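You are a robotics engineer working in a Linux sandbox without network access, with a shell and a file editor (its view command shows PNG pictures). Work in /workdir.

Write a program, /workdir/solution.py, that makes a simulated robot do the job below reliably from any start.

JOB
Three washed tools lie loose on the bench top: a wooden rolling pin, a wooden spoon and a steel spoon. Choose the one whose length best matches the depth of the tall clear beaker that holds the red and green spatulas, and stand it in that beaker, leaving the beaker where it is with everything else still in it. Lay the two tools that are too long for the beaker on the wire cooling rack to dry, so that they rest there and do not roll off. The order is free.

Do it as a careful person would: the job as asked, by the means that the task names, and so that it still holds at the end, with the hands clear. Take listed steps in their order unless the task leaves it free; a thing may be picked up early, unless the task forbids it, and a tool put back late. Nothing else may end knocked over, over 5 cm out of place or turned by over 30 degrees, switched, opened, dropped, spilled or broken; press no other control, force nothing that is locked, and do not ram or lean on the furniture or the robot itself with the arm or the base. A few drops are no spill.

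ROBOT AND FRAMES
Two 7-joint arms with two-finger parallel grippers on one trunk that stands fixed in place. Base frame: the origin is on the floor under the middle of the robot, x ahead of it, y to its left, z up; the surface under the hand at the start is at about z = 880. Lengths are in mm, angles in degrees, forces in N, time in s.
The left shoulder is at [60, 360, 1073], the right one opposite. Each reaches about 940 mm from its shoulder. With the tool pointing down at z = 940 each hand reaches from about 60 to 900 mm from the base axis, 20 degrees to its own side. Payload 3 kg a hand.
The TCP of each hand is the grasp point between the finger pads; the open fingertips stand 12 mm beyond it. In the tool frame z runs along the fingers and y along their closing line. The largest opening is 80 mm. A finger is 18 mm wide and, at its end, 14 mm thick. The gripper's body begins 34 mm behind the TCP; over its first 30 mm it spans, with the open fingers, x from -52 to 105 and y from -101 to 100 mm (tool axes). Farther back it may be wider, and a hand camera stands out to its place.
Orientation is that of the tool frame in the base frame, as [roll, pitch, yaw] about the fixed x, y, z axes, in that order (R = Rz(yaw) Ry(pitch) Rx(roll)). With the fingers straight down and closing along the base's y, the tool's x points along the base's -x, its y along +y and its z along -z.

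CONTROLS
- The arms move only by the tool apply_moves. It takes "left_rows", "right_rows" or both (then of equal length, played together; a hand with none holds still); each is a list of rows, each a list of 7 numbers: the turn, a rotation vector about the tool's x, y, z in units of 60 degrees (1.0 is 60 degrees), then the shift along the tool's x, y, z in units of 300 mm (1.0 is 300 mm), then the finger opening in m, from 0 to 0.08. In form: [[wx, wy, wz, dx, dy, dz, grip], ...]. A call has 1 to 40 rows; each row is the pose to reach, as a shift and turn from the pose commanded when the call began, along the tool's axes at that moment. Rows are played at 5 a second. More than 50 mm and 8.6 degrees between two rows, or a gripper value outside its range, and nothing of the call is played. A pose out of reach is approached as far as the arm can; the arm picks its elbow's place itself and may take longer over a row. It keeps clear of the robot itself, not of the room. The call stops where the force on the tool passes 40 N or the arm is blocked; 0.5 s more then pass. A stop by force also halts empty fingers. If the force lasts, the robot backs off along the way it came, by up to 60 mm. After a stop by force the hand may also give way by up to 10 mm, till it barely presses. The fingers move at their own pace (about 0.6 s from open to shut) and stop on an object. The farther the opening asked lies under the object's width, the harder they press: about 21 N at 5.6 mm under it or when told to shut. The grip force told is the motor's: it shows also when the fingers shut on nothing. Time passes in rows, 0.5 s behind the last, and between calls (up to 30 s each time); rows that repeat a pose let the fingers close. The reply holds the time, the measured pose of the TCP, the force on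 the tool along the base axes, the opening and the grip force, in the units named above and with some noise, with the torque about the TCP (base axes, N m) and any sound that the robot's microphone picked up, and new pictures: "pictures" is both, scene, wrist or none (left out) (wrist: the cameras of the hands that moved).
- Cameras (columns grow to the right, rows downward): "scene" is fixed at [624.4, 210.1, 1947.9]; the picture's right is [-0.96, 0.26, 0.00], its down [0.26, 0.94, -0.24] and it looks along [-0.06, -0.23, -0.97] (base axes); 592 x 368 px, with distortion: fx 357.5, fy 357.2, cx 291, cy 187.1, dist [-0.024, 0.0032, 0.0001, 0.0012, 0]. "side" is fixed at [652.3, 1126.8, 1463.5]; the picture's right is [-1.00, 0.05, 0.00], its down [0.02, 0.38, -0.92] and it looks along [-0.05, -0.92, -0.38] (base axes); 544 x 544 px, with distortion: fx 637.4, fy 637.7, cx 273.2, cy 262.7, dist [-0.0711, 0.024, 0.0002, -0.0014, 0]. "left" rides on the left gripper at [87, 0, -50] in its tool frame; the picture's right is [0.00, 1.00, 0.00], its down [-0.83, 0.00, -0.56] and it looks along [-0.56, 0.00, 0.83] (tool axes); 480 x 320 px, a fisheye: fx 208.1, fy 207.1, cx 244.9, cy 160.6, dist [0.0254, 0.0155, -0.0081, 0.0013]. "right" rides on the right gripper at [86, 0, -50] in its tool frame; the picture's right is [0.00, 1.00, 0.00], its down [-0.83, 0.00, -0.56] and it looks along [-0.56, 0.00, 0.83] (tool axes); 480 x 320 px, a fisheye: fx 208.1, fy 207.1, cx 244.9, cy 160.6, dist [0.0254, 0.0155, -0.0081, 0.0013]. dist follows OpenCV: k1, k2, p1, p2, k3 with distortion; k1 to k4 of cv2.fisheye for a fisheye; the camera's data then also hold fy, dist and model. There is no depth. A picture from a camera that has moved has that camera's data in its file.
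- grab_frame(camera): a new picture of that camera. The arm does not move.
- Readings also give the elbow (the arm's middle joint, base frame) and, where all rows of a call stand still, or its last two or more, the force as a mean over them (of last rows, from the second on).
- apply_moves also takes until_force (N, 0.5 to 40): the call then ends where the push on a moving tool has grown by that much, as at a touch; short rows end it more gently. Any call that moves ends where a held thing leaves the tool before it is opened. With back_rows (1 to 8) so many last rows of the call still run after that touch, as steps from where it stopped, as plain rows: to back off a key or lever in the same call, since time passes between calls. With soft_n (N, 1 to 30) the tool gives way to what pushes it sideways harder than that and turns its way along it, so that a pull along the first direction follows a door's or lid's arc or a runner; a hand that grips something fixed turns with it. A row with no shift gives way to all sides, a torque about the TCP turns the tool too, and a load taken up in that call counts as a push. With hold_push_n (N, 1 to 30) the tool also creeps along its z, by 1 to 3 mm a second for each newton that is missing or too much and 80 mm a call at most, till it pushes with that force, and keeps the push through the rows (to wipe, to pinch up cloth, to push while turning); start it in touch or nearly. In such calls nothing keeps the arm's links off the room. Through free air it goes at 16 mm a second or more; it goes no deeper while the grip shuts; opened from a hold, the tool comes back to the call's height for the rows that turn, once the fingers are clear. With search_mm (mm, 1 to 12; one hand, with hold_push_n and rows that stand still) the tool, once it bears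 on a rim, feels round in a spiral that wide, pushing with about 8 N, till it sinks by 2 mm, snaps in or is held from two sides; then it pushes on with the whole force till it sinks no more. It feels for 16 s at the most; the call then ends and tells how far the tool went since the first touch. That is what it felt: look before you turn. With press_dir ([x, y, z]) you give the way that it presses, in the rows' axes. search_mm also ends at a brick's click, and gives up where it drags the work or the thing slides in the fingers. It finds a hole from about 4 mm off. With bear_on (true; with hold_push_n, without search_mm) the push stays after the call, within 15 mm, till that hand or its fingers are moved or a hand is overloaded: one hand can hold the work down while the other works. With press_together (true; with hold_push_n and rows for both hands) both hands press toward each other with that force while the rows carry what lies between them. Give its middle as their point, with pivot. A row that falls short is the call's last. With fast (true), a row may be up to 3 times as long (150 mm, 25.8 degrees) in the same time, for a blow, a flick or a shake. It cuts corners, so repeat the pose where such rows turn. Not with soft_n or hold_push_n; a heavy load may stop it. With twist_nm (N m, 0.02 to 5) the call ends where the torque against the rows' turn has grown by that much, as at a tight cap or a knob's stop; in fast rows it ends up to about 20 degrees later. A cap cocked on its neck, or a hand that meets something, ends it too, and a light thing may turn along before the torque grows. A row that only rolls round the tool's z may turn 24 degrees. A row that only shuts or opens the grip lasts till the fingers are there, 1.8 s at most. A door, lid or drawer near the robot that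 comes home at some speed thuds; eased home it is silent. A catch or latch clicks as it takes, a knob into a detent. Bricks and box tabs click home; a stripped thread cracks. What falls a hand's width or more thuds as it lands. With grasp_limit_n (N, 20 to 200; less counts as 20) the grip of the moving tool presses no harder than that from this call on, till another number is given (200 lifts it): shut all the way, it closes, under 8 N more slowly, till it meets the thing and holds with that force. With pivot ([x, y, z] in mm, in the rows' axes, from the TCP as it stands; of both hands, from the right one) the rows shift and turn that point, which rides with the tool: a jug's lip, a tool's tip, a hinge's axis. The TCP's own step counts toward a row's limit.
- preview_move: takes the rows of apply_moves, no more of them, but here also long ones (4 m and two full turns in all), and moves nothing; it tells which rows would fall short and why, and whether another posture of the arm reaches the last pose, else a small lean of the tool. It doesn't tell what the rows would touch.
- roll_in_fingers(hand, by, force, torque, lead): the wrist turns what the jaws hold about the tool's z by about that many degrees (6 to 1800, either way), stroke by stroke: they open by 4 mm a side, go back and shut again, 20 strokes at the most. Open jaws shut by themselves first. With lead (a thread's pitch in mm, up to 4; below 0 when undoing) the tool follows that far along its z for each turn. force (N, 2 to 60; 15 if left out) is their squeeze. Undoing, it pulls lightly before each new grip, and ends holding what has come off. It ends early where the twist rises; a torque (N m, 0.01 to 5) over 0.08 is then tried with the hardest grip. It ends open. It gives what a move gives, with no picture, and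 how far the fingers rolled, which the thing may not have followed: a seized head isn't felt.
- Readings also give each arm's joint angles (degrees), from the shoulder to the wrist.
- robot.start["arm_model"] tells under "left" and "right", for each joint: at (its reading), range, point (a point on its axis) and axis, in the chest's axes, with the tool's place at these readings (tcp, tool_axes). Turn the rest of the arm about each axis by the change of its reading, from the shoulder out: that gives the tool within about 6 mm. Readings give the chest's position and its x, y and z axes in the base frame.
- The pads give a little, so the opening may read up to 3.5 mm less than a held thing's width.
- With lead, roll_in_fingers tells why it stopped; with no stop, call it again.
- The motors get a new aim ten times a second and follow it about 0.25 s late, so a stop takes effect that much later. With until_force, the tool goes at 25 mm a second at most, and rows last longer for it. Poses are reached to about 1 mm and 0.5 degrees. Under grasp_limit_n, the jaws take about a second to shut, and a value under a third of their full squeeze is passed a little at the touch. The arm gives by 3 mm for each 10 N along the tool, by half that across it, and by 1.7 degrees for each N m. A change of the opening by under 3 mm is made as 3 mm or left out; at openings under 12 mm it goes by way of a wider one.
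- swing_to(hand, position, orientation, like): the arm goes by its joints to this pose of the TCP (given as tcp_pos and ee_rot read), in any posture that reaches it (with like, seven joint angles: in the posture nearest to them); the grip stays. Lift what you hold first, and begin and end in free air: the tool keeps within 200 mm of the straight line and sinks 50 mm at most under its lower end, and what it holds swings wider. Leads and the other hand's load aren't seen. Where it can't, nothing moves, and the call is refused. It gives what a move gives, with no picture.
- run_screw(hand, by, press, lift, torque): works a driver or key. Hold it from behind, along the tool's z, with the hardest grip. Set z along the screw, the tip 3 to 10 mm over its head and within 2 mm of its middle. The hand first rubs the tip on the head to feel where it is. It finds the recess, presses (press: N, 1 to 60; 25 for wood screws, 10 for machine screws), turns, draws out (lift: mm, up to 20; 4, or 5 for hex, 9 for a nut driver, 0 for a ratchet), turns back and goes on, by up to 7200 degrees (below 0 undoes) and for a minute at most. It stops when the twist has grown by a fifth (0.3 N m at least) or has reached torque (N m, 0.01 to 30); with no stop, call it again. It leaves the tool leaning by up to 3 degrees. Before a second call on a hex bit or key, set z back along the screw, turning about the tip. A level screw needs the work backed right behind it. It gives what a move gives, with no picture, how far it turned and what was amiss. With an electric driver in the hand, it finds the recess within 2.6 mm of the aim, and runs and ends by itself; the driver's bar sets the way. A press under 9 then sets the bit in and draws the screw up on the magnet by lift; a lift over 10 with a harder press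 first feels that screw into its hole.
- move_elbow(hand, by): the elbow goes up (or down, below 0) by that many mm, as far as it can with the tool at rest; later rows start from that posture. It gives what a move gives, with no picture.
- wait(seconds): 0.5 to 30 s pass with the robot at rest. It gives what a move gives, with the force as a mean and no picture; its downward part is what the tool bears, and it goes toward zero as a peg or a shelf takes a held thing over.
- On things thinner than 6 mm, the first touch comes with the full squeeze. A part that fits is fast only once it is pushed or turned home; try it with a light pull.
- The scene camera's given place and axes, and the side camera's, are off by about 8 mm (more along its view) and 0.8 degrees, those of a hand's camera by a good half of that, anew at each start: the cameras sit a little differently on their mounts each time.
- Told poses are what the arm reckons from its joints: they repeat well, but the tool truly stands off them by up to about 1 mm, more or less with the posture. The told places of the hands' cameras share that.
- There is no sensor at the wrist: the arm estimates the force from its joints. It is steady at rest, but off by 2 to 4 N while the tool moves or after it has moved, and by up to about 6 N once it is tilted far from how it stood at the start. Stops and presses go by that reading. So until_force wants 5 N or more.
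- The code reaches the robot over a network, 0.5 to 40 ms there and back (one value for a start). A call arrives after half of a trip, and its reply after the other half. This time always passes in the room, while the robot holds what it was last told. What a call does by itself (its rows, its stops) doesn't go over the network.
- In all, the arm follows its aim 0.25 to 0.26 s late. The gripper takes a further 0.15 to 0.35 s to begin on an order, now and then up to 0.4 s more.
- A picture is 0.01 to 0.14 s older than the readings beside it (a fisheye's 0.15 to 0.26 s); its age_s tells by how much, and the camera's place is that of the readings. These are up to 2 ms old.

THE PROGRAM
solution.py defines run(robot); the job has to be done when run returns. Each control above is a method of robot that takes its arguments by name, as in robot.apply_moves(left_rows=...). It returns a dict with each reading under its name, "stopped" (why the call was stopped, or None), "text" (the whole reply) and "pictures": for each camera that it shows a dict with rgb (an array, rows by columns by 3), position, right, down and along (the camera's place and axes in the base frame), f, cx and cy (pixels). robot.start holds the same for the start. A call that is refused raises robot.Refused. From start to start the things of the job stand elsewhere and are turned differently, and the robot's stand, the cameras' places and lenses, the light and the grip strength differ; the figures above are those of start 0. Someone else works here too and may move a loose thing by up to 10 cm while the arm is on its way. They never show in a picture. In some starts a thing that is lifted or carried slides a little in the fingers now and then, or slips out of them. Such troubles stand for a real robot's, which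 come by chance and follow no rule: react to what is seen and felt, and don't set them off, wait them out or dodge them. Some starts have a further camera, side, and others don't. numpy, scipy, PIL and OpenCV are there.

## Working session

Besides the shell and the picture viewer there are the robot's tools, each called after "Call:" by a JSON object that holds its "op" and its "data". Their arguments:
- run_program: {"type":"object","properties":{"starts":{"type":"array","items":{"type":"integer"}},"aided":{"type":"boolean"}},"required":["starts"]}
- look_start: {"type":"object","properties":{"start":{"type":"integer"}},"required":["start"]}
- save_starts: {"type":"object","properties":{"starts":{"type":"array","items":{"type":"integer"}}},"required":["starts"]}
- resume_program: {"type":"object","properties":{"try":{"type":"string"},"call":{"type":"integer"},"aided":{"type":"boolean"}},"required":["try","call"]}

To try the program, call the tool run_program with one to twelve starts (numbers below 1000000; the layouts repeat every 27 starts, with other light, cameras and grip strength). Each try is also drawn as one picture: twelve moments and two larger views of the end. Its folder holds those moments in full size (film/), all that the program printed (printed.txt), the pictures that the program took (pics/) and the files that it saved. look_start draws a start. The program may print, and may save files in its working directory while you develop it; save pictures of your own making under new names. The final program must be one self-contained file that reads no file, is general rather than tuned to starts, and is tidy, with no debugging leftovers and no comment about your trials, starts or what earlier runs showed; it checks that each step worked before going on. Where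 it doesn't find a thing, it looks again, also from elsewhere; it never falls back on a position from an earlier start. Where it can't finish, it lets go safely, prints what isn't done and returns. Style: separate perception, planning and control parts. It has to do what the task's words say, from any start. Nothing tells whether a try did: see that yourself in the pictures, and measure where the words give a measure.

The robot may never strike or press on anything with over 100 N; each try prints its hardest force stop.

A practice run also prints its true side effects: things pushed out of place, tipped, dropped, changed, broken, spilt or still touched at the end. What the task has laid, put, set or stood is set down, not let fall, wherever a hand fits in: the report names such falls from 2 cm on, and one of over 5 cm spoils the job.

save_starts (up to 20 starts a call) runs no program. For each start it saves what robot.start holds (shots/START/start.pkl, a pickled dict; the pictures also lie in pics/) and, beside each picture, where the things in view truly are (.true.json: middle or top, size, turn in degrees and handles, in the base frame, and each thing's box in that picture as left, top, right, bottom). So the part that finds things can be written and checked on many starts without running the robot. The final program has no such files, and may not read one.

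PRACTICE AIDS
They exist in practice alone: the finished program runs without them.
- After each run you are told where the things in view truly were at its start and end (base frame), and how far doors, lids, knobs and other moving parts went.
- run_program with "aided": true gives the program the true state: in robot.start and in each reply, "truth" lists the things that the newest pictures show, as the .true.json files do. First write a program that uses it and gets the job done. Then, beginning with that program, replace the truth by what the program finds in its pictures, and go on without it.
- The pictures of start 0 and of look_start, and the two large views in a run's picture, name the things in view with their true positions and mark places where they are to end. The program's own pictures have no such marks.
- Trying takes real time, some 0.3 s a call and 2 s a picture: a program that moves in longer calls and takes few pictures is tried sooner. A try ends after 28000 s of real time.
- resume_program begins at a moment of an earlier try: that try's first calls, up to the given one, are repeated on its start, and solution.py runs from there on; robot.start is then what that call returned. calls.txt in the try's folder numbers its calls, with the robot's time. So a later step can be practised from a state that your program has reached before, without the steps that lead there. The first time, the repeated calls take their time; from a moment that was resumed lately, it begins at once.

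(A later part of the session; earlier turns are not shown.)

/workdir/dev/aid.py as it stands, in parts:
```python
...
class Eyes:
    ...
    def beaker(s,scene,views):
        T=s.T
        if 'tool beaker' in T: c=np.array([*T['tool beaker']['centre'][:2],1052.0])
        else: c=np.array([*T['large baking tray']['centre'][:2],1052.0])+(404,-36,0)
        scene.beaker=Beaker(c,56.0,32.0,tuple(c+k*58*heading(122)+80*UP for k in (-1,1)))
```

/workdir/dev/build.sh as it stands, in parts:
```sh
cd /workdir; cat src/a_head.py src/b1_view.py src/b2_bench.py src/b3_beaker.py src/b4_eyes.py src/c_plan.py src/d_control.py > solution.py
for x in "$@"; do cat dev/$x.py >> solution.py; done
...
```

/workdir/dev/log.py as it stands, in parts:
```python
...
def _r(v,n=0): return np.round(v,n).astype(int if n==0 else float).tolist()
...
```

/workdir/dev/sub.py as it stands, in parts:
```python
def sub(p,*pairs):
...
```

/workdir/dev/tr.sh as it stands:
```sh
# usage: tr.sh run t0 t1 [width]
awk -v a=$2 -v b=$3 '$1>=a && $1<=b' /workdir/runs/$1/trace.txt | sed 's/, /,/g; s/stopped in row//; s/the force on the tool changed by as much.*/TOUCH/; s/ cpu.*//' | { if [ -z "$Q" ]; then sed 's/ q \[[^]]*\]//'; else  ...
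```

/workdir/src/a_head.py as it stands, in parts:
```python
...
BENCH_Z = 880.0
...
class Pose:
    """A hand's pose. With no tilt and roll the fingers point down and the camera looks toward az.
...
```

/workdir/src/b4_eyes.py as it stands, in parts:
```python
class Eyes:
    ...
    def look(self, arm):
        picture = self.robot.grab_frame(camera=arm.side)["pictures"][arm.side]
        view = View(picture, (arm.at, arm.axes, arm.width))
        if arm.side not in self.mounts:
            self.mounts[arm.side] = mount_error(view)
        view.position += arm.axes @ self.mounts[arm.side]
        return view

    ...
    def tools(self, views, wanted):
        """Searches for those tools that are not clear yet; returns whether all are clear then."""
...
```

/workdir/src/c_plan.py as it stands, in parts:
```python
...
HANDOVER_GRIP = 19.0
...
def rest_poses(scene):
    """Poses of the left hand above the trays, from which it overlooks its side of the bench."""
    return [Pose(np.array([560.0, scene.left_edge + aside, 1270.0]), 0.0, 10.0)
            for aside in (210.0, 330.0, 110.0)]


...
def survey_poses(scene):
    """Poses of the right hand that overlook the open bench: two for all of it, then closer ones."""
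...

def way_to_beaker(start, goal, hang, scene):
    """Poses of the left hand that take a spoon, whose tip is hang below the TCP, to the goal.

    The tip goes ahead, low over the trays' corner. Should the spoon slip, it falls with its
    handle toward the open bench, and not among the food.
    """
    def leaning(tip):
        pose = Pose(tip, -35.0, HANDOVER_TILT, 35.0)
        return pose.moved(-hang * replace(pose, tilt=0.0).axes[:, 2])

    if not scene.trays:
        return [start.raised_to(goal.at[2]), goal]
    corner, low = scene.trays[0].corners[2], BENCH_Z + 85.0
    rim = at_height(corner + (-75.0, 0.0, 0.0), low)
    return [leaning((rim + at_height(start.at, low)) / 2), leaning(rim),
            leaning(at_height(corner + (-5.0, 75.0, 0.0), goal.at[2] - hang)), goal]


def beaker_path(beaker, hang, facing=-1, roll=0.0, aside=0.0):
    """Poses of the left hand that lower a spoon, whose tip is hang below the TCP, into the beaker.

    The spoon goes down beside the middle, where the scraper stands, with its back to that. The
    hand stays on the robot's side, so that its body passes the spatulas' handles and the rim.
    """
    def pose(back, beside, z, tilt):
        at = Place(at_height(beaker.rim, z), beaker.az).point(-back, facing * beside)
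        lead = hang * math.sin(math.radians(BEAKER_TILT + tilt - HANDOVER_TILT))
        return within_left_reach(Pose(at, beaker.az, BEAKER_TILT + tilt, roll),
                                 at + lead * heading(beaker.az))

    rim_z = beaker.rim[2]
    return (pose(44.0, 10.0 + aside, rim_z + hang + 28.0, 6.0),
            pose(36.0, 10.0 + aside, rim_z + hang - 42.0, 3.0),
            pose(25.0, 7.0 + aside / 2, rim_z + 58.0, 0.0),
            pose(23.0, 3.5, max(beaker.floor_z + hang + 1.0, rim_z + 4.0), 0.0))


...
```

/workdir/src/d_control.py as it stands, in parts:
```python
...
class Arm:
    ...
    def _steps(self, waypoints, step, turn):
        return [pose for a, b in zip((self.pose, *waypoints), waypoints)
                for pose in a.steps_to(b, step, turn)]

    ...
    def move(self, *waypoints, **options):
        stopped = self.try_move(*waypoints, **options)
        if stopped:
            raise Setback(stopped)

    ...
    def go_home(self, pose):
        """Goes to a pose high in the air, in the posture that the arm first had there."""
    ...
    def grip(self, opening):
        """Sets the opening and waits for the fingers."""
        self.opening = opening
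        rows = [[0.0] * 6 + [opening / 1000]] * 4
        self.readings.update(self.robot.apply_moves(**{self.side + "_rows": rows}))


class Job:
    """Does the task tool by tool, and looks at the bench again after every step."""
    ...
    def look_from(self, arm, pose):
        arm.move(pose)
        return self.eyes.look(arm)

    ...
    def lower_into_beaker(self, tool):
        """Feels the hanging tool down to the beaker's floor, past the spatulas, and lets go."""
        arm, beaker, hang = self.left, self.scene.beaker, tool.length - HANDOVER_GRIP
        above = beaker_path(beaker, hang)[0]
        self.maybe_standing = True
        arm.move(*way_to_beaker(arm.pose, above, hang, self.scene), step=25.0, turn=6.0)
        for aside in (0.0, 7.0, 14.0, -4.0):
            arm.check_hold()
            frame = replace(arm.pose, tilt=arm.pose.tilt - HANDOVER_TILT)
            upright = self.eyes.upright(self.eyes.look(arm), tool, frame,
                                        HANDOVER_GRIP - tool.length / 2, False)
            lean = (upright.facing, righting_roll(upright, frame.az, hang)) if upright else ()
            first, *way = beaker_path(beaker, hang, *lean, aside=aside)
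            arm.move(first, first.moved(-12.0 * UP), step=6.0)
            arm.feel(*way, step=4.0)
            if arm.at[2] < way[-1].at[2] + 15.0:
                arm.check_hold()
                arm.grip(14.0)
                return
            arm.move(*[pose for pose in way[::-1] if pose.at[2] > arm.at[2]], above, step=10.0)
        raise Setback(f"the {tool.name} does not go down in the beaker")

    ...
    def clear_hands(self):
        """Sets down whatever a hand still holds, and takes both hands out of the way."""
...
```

```bash
cd /workdir && sh dev/tr.sh 027_start3 70 420 200 | grep -v " L \|E rack\|M overlook\|go_home" | awk '{k=$2$3$4; if(k==p && ($2=="X"||$3=="tools")){n++; if(n>3) next} else n=0; p=k; print}' | sed 's/rol \[.*| ste/ste/' | head -90
```

```text
71.2 G l 44.0 w 44.4
71.2 DROP [730,-10,1160]
73.3 M withdraw_left l [682,-11,1208] 0 52 0 e [0,0,0] F [2,1,0] w 44.4 
76.5 M withdraw_left l [560,374,1270] 0 10 0 e [1,0,0] F [1,1,0] w 80.1 
80.8 M withdraw_right r [450,-216,1220] 0 -10 0 e [0,-1,0] F [0,1,0] w 30.1 
83.0 M look_into_beaker l [779,268,1217] 36 42 0 e [0,1,0] F [1,1,-1] w 80.1 
84.4 M look_into_beaker l [794,274,1102] 38 55 0 e [0,-1,0] F [3,0,1] w 80.1 
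84.4 E newcomer False 0.19
86.0 M look_into_beaker l [776,324,1097] 13 57 0 e [0,0,0] F [2,1,0] w 80.1 
86.0 E newcomer False 0.17
87.8 M look_into_beaker l [779,268,1217] 36 42 0 e [0,0,0] F [2,1,0] w 80.1 
92.2 S l [560,374,1270] [4,-17,-5,110,-2,77,0] w 80.1
95.8 S r [335,-126,1261] [12,-35,18,121,12,95,28] w 80.1
98.5 E tools False rol [455,-249,880] yaw 90 p 0 s 0.86 err [-3.6,-0.1,0.1] | woo [399,-9,880] yaw 270 p 0 s 0.93 err [-3.1,-0.9,0.2]
108.6 E tools False rol [455,-249,880] yaw 90 p 0 s 0.86 err [-3.6,-0.1,0.1] | woo [399,-9,880] yaw 270 p 0 s 0.93 err [-3.1,-0.9,0.2]
114.7 E tools False rol [455,-249,880] yaw 90 p 0 s 0.86 err [-3.6,-0.1,0.1] | woo [399,-9,880] yaw 270 p 0 s 0.93 err [-3.1,-0.9,0.2]
122.7 E tools False rol [455,-249,880] yaw 90 p 0 s 0.86 err [-3.6,-0.1,0.1] | woo [399,-9,880] yaw 270 p 0 s 0.93 err [-3.1,-0.9,0.2]
140.6 E dropped False
157.5 M inspect r [455,-289,1056] 90 -12 0 e [-1,0,1] F [1,-1,2] w 80.1 
157.5 E track rol moved 0.6 [455,-256,880] yaw 91 p 0 s 0.82 err [2.9,-0.3,0.5]
159.3 M aim r [455,-306,986] 91 -6 0 e [0,0,0] F [1,0,1] w 80.1 
159.3 E track rol moved 0.8 [455,-255,880] yaw 90 p 0 s 0.55 err [2.3,0.1,0.1]
161.8 M pick r [455,-256,978] 90 0 0 e [0,1,0] F [0,-3,1] w 80.1 
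165.2 M pick r [455,-256,912] 90 0 0 e [0,0,-1] F [1,0,2] w 80.1 
166.7 M pick r [455,-256,906] 90 0 0 e [0,0,1] F [0,0,3] w 80.1 
168.4 G r 0.0 w 55.3
170.6 M follow r [455,-256,937] 90 0 0 e [0,0,0] F [0,-2,-5] w 55.3 
172.3 M follow r [480,-249,937] 90 0 0 e [0,-1,0] F [-1,-1,-4] w 55.3 
174.0 M follow r [480,-249,912] 90 0 0 e [0,0,0] F [0,0,-3] w 55.3 
176.8 M follow r [530,-236,912] 90 0 0 e [0,0,-1] F [0,-2,-3] w 55.3 
178.3 M follow r [530,-236,912] 108 0 0 e [0,0,0] F [0,0,-5] w 55.3 
181.4 M follow r [582,-210,912] 108 0 0 e [0,0,0] F [-1,-2,-4] w 55.3 
183.2 M follow r [582,-210,938] 108 0 0 e [1,0,0] F [0,-1,-6] w 55.3 
192.1 M follow r [765,-117,938] 108 0 0 e [0,-1,1] F [-1,-1,-4] w 55.3 
193.4 M set_down r [765,-117,930] 108 0 0 e [0,0,0] F [0,0,-2] w 55.3 
194.7 M set_down r [765,-117,910] 108 0 0 e [0,0,19] F [-1,-1,-1] w 55.3  4 (right hand): TOUCH
195.6 M set_down r [765,-117,930] 108 0 0 e [-1,0,0] F [-1,0,-3] w 55.3 
197.3 G r 70.0 w 70.3
199.5 M withdraw_right r [765,-117,1000] 108 0 0 e [0,0,0] F [0,0,0] w 70.3 
200.6 M withdraw_right r [765,-117,1080] 108 0 0 e [0,0,0] F [0,-1,0] w 70.3 
204.3 M withdraw_right r [450,-216,1220] 0 -10 0 e [0,0,0] F [0,0,0] w 70.3 
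209.4 E tools False rol [766,-109,898] yaw 106 p 0 s 0.72 err [-4.6,2.1,-0.6] | woo [398,-9,880] yaw 270 p 0 s 0.93 err [-2.9,-1.7,0.1]
218.4 E tools False rol [766,-109,898] yaw 106 p 0 s 0.72 err [-4.6,2.1,-0.6] | woo [398,-9,880] yaw 270 p 0 s 0.93 err [-2.9,-1.7,0.1]
224.0 E tools False rol [766,-109,898] yaw 106 p 0 s 0.72 err [-4.6,2.1,-0.6] | woo [398,-9,880] yaw 270 p 0 s 0.93 err [-2.9,-1.7,0.1]
230.6 E tools False rol [766,-109,898] yaw 106 p 0 s 0.72 err [-4.6,2.1,-0.6] | woo [398,-9,880] yaw 270 p 0 s 0.93 err [-2.9,-1.7,0.1]
246.7 E dropped False
263.4 M inspect r [400,-24,1047] 90 -12 0 e [0,-1,1] F [1,-1,2] w 39.2 
263.4 E track woo moved 0.4 [398,-12,880] yaw 270 p 0 s 0.88 err [-0.1,-1.6,0.5]
265.4 M aim r [391,-27,938] 90 0 -8 e [-1,0,1] F [0,0,0] w 39.2 
265.4 E track woo moved 1.7 [400,-11,880] yaw 270 p 0 s 0.89 err [-1.0,-0.1,0.3]
266.5 M pick r [394,-27,930] 90 0 -8 e [1,-1,-1] F [0,-2,2] w 39.2 
268.4 M pick r [398,-27,904] 90 0 -8 e [0,0,0] F [0,-1,2] w 39.2 
269.9 M pick r [398,-27,898] 90 0 -8 e [0,0,0] F [1,-1,1] w 39.2 
271.7 G r 0.0 w 10.1
272.9 M follow r [398,-27,903] 90 0 -8 e [0,0,0] F [0,-1,0] w 10.1 
275.2 M follow r [560,-102,903] 100 0 -11 e [-129,61,3] F [0,-1,1] w 0.0  4 (right hand): the held thing left the tool; the commanded pose is now the measured one
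277.3 M withdraw_right r [421,-42,975] 92 0 -9 e [0,0,0] F [-1,-1,0] w 0.0 
278.6 M withdraw_right r [421,-42,1080] 92 0 -9 e [0,0,0] F [0,-1,0] w 0.0 
282.1 M withdraw_right r [450,-216,1220] 0 -10 0 e [0,-1,0] F [0,0,0] w 0.0 
285.9 S r [335,-126,1260] [12,-35,18,121,12,96,28] w 79.4
288.6 E tools False rol [765,-109,898] yaw 107 p 0 s 0.71 err [-4.6,1.9,-0.4] | woo [431,-20,880] yaw 272 p 0 s 0.89 err [-4.0,-0.3,-0.4]
299.1 E tools False rol [765,-109,898] yaw 107 p 0 s 0.71 err [-4.6,1.9,-0.4] | woo [431,-20,880] yaw 272 p 0 s 0.89 err [-4.0,-0.3,-0.4]
304.9 E tools False rol [765,-109,898] yaw 107 p 0 s 0.71 err [-4.6,1.9,-0.4] | woo [431,-20,880] yaw 272 p 0 s 0.89 err [-4.0,-0.3,-0.4]
312.0 E tools False rol [765,-109,898] yaw 107 p 0 s 0.71 err [-4.6,1.9,-0.4] | woo [431,-20,880] yaw 272 p 0 s 0.89 err [-4.0,-0.3,-0.4]
328.4 E dropped False
345.8 M inspect r [432,-35,1047] 92 -12 0 e [1,0,0] F [2,0,2] w 39.5 
345.8 E track woo moved 1.8 [429,-23,880] yaw 272 p 0 s 0.89 err [-0.7,-1.6,0.1]
348.0 M aim r [437,-38,938] 92 0 8 e [0,0,0] F [-1,0,1] w 39.5 
348.0 E track woo moved 1.1 [430,-23,880] yaw 273 p 0 s 0.86 err [-0.9,-0.9,0.5]
349.1 M pick r [437,-38,930] 93 0 8 e [0,0,0] F [-1,0,0] w 39.5 
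351.0 M pick r [433,-38,904] 93 0 8 e [1,0,0] F [-1,-1,1] w 39.5 
352.5 M pick r [432,-38,898] 93 0 8 e [0,0,0] F [-1,-1,2] w 39.5 
354.4 G r 0.0 w 10.5
355.7 M follow r [432,-38,903] 93 0 8 e [0,0,0] F [0,-1,0] w 10.5 
360.8 M follow r [440,-146,903] 93 0 8 e [0,-1,0] F [0,1,0] w 10.5 
363.7 M follow r [440,-146,903] 41 0 10 e [0,0,0] F [0,0,0] w 10.5 
365.4 M follow r [440,-146,928] 41 0 10 e [0,0,0] F [0,-1,0] w 10.5 
368.1 M follow r [440,-146,928] -6 0 12 e [0,0,0] F [0,-1,1] w 10.5 
369.8 M follow r [440,-146,903] -6 0 12 e [0,0,0] F [0,-1,2] w 10.5 
373.3 M follow r [440,-146,903] -72 0 14 e [0,-1,0] F [-1,-1,0] w 10.5 
379.3 M follow r [571,-137,903] -72 0 14 e [0,0,0] F [-1,0,0] w 10.1 
381.1 M follow r [571,-137,930] -72 0 14 e [0,0,0] F [0,-2,0] w 10.1 
385.9 M follow r [673,-130,930] -72 0 14 e [0,-1,0] F [0,-1,0] w 10.1 
387.2 M set_down r [673,-130,921] -72 0 14 e [0,1,0] F [0,-2,0] w 10.1 
388.9 M set_down r [673,-130,902] -72 0 14 e [0,0,15] F [0,-2,2] w 10.1  6 (right hand): TOUCH
389.8 M set_down r [674,-130,918] -72 0 14 e [0,0,0] F [0,-2,1] w 10.1 
391.5 G r 25.11014782598469 w 25.2
393.7 M withdraw_right r [657,-135,985] -72 0 14 e [1,0,0] F [-1,-1,-1] w 25.2 
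395.0 M withdraw_right r [657,-135,1080] -72 0 14 e [0,0,0] F [0,-1,0] w 25.2 
398.1 M withdraw_right r [450,-216,1220] 0 -10 0 e [0,1,1] F [0,0,0] w 25.2 
```

```bash
cd /workdir && sh dev/tr.sh 027_start23 1000 1400 200 | grep -v " L \|E rack\|M overlook\|go_home" | awk '{k=$2$3$4; if(k==p && ($2=="X"||$3=="tools")){n++; if(n>2) next} else n=0; p=k; print}' | sed 's/rol \[.*| ste/ste/' | grep -A40 DROP | head -50; echo; sh dev/tr.sh 027_start1 150 480 200 | grep -v " L \|E rack\|M overlook\|go_home" | awk '{k=$2$3$4; if(k==p && ($2=="X"||$3=="tools")){n++; if(n>1) next} else n=0; p=k; print}' | sed 's/rol \[.*| ste/ste/' | grep -A60 DROP | grep "E \|DROP\|M aim\|M insp"| head -40
```

```text
251.8 DROP [794,-87,1192]
264.7 E newcomer False 0.11
266.3 E newcomer False 0.07
277.9 E tools False ste [281,16,897] yaw 180 p 11 s 0.46 err [151.2,-513.2,-72.6]
287.1 E tools False ste [281,16,897] yaw 180 p 11 s 0.46 err [151.2,-513.2,-72.6]
316.9 E dropped [281,16,897] yaw 180 p 11 s 0.46 err [151.2,-513.2,-72.6] T [[816.0,11.0,899.0],-107.0,8]
336.3 M inspect r [368,-413,1056] 6 -12 0 e [0,-1,0] F [-1,0,0] w 79.8 
336.3 E track rol moved 2.2 [411,-410,880] yaw 6 p 0 s 0.84 err [-4.2,0.4,0.2]
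338.1 M aim r [361,-415,986] 6 -6 0 e [0,-1,0] F [0,0,0] w 79.8 
338.1 E track rol moved 0.5 [412,-410,880] yaw 6 p 0 s 0.57 err [-3.2,-0.1,0.2]
392.3 E tools False rol [785,-213,898] yaw 89 p 0 s 0.75 err [1.7,8.4,-0.2] | woo [384,-285,880] yaw 177 p 0 s 0.74 err [4.2,-2.3,0.5]
401.5 E tools False rol [785,-213,898] yaw 89 p 0 s 0.75 err [1.7,8.4,-0.2] | woo [384,-285,880] yaw 177 p 0 s 0.74 err [4.2,-2.3,0.5]
430.3 E dropped [764,-120,919] yaw 73 p -15 s 0.43 err [142.2,-11.9,-179.5] T [[817.0,12.0,899.0],-107.0,14]
451.1 M inspect r [399,-285,1047] -3 -12 0 e [0,0,-1] F [0,0,0] w 40.0 
451.1 E track woo moved 3.0 [386,-288,880] yaw 178 p 0 s 0.88 err [2.3,0.6,0.6]
453.3 M aim r [400,-296,938] -2 0 8 e [0,0,0] F [1,0,0] w 40.0 
453.3 E track woo moved 0.5 [388,-288,880] yaw 178 p 0 s 0.85 err [-0.3,0.1,0.6]
```

```bash
cd /workdir && python3 - <<'E'
import sys; sys.path.insert(0,'dev')
from sub import sub
sub('src/c_plan.py',(('def way_to_beaker','def beaker_path'),
'''def way_views(scene):
    """Poses of the left hand that show what lies under its way from the handover to the beaker."""
    x, y = scene.beaker.rim[0], scene.left_edge
    return [Pose(np.array([x - back, y + aside, BENCH_Z + 240.0]), az, -10.0)
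            for back, aside, az in ((300.0, -30.0, 0.0), (170.0, 10.0, 20.0), (210.0, 170.0, -35.0))]


'''))
sub('src/d_control.py',('*way_to_beaker(arm.pose, above, hang, self.scene), step=25.0, turn=6.0)','above, step=20.0, turn=5.0)'))
E
cat > dev/fall.py <<'E'


import os, random
class _End(BaseException): pass
def _wayviews(s):
    return [s.look_from(s.left,p) for p in way_views(s.scene)]
_sv=Job.survey
def _survey(s):
    s.near=_wayviews(s); _sv(s)
Job.survey=_survey
def _lower(s,tool):
    a=s.left; hang=tool.length-HANDOVER_GRIP; above=beaker_path(s.scene.beaker,hang)[0]
    steps=a._steps([above],20.0,5.0)
    share=random.Random(os.urandom(8)).uniform(0.3,0.92); n=max(1,int(len(steps)*share))
    s.maybe_standing=True
    a.move(*steps[:n],step=21.0,turn=5.1); at=a.at
    a.grip(20.0); a.grip(44.0)
    s.clear_hands(); _wayviews(s); t=TRUTH['spoon']; o=(s.scene.beaker.rim[0]-890,s.scene.left_edge,0)
    print('share %.2f'%share,'at',_r(at-o),'lies',_r(np.array(t['centre'])-o),t['yaw'],t['tilt'])
    s.left.go_home(rest_poses(s.scene)[0]); s.eyes.look(s.left)
    s.right.opening=80.0
    for i,p in enumerate(survey_poses(s.scene)[:2]):
        (s.right.move if i else s.right.go_home)(p); s.eyes.look(s.right)
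    d=lambda x:{k:d(v) for k,v in vars(x).items() if k!='axes'} if hasattr(x,'__dataclass_fields__') else [d(v) for v in x] if isinstance(x,list) else x
    pickle.dump(dict(at=at,trays=d(s.scene.trays),rack=d(s.scene.rack),beaker=d(s.scene.beaker),tools={t.name:d(p) for t,p in s.scene.tools.items()}),open('state.pkl','wb'))
    raise _End()
Job.lower_into_beaker=_lower
_run2=run
def run(robot):
    try: _run2(robot)
    except _End: pass
E
sh dev/build.sh log fall; cat src/b1_view.py | sed -n 1,175p
```

```text
# --------------------------------------------------------------------------------------------
# Perception
# --------------------------------------------------------------------------------------------

# The light side face of a finger, as (x, distance out from the pad, z) in the tool frame.
FINGER_FACE = np.array([(10.2, 17.7, -20.8), (9.0, 9.7, -3.0), (9.0, 9.7, 12.0), (9.0, 14.0, 12.0),
                        (9.6, 14.8, -3.6), (11.0, 24.6, -20.7), (10.7, 25.0, -31.0)])


def blur(image, sigma):
    return cv2.GaussianBlur(image, (0, 0), sigma)


def ramp(values, low, high):
    return np.clip((values - low) / (high - low), 0.0, 1.0)


def prominence(image, gain, window):
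    """How far an image stands above the median of its surroundings; gain sets the fineness."""
    levels = np.clip(128 + gain * (image - np.median(image)), 0, 255).astype(np.uint8)
    return (levels.astype(np.float32) - cv2.medianBlur(levels, window)) / gain


def best_fit(score, guess, spread, samples=300, rounds=7):
    """Maximises score, which rates many rows of parameters at once, by a narrowing search."""
    random = np.random.default_rng(0)
    best, spread = np.array(guess, dtype=float), np.array(spread, dtype=float)
    for _ in range(rounds):
        trials = best + spread * random.uniform(-1, 1, (samples, len(best)))
        trials[0] = best
        rates = score(trials)
        best, spread = trials[np.argmax(rates)], 0.55 * spread
    return best, float(rates.max())


def best_of(findings):
    return max(findings, key=lambda finding: finding.score)


class View:
    """A picture with its camera's model and the maps that the finders read."""

    def __init__(self, picture, hand=None):
        """hand is (TCP, tool axes, opening) for a camera that rides on a gripper."""
        self.rgb = picture["rgb"].astype(np.float32)
        self.position = np.array(picture["position"], dtype=float)
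        self.axes = np.array([picture["right"], picture["down"], picture["along"]], dtype=float)
        self.focal = np.array([picture["f"], picture.get("fy", picture["f"])])
        self.centre = np.array([picture["cx"], picture["cy"]])
        self.dist = np.append(picture.get("dist", ()), np.zeros(5))
        self.fisheye = picture.get("model") == "fisheye"
        self.hand = hand

    def project(self, points):
        """Pixels of points of the base frame; far outside the picture for points behind it."""
        local = ((np.asarray(points) - self.position) @ self.axes.T).astype(np.float32)
        x, y, z = local[..., 0], local[..., 1], local[..., 2]
        k = self.dist.astype(np.float32)
        if self.fisheye:
            radius = np.hypot(x, y) + 1e-6
            angle = np.arctan2(radius, z)
            a2 = angle * angle
            scale = angle * (1 + a2 * (k[0] + a2 * (k[1] + a2 * (k[2] + a2 * k[3])))) / radius
            u, v, seen = x * scale, y * scale, angle < 1.08
        else:
            x, y = x / np.maximum(z, 1.0), y / np.maximum(z, 1.0)
            r2 = x * x + y * y
            scale = 1 + r2 * (k[0] + r2 * (k[1] + r2 * k[4]))
            u = x * scale + 2 * k[2] * x * y + k[3] * (r2 + 2 * x * x)
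            v = y * scale + k[2] * (r2 + 2 * y * y) + 2 * k[3] * x * y
            seen = (z > 1.0) & (r2 < 2.0)
        pixels = np.stack([u, v], axis=-1) * self.focal + self.centre
        return np.where(seen[..., None], pixels, -1e3).astype(np.float32)

    @staticmethod
    def read(image, pixels):
        """The image's values at an array of pixels; zero outside it."""
        flat = pixels.reshape(-1, pixels.shape[-2], 2)
        values = cv2.remap(image, flat, None, cv2.INTER_LINEAR)
        return values.reshape(pixels.shape[:-1] + image.shape[2:])

    def sample(self, image, points):
        return self.read(image, self.project(points))

    @cached_property
    def room(self):
        """1 where the picture shows the room, 0 on its border and on the camera's own gripper."""
        mask = np.zeros(self.rgb.shape[:2], np.float32)
        mask[3:-3, 3:-3] = 1
        if self.hand:
            at, axes, opening = self.hand
            parts = [[(x, side * (opening / 2 + y), z) for x in (-11, 12)
                      for y, z in ((-1, 14), (16, 14), (-1, -5), (27, -20), (27, -34), (8, -34))]
                     for side in (-1, 1)]
            parts += [[(x, y + dy, -32) for x in (-30, 34) for dy in (0, 10)]
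                      for y in range(-100, 100, 10)]
            for part in parts:
                self._blank(mask, np.array(part) @ axes.T + at)
            mask[-24:] = 0
        return mask

    def _blank(self, mask, corners):
        pixels = self.project(corners)
        pixels = pixels[pixels[:, 0] > -500]
        if len(pixels) > 2:
            cv2.fillConvexPoly(mask, cv2.convexHull(pixels.round().astype(np.int32)), 0)

    def without(self, blocks):
        """The same view, with what lies in or behind these boxes left out."""
        view = copy.copy(self)
        view.room = self.room.copy()
        for block in blocks:
            self._blank(view.room, [at_height(corner, z) for corner in block.corners
                                    for z in (block.place.at[2], block.top)])
        return view

    def changes(self, earlier):
        """1 on detail that differs from an earlier view from the same pose."""
        now, then, near = blur(self.light, 0.6), blur(earlier.light, 0.6), np.ones((3, 3))
        now -= blur(np.clip(now - then, -0.1, 0.1), 25.0)
        drift = cv2.calcOpticalFlowFarneback(100 * now, 100 * then, None, 0.5, 2, 61, 3, 5, 1.1, 0)
        pixels = np.dstack(np.indices(now.shape, np.float32)[::-1])
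        then = self.read(then, pixels + drift.clip(-3.0, 3.0))
        change = np.maximum(now - cv2.dilate(then, near), cv2.erode(then, near) - now)
        return blur(ramp(change, 0.02, 0.1), 0.8)

    def since(self, earlier):
        """The same view, in which only detail counts that an earlier one from here did not show."""
        view, fresh = copy.copy(self), self.changes(earlier)
        view.busy = self.busy * fresh
        view.surface = np.dstack([self.surface[..., :2], view.busy])
        view.edges = {sigma: slopes * cv2.dilate(fresh, np.ones((3, 3)))[..., None]
                      for sigma, slopes in self.edges.items()}
        return view

    @cached_property
    def light(self):
        """Brightness on a logarithmic scale, so that edges count alike in shade and in glare."""
        return np.log(self.rgb[..., :2].mean(axis=-1) + 25.0)

    @cached_property
    def redness(self):
        red, green = blur(self.rgb[..., 0], 0.7), blur(self.rgb[..., 1], 0.7)
        return (red - green) / (red + green + 40.0)

    @cached_property
    def tint(self):
        """How much redder than its surroundings a narrow thing is; below zero for a green one."""
        return self.room * prominence(self.redness, 400.0, 31)

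    @cached_property
    def red(self):
        return blur(ramp(self.tint, 0.05, 0.2), 1.2)

    @cached_property
    def green(self):
        return blur(ramp(-self.tint, 0.012, 0.045), 1.2)

    @cached_property
    def glints(self):
        """1 on thin light lines."""
        return self.room * blur(ramp(self.ridges, self.grain, self.grain + 0.03), 0.8)

    @cached_property
    def dark_lines(self):
        return self.room * blur(ramp(-prominence(self.light, 80.0, 17), 0.02, 0.2), 0.8)

    @cached_property
    def warmth(self):
        """How much more orange than the steel bench, which has the colour of the light."""
        red, green = self.rgb[..., 0], self.rgb[..., 1]
        return blur((red - green) / (0.5 * (red + green) + 130.0), 0.6)
```

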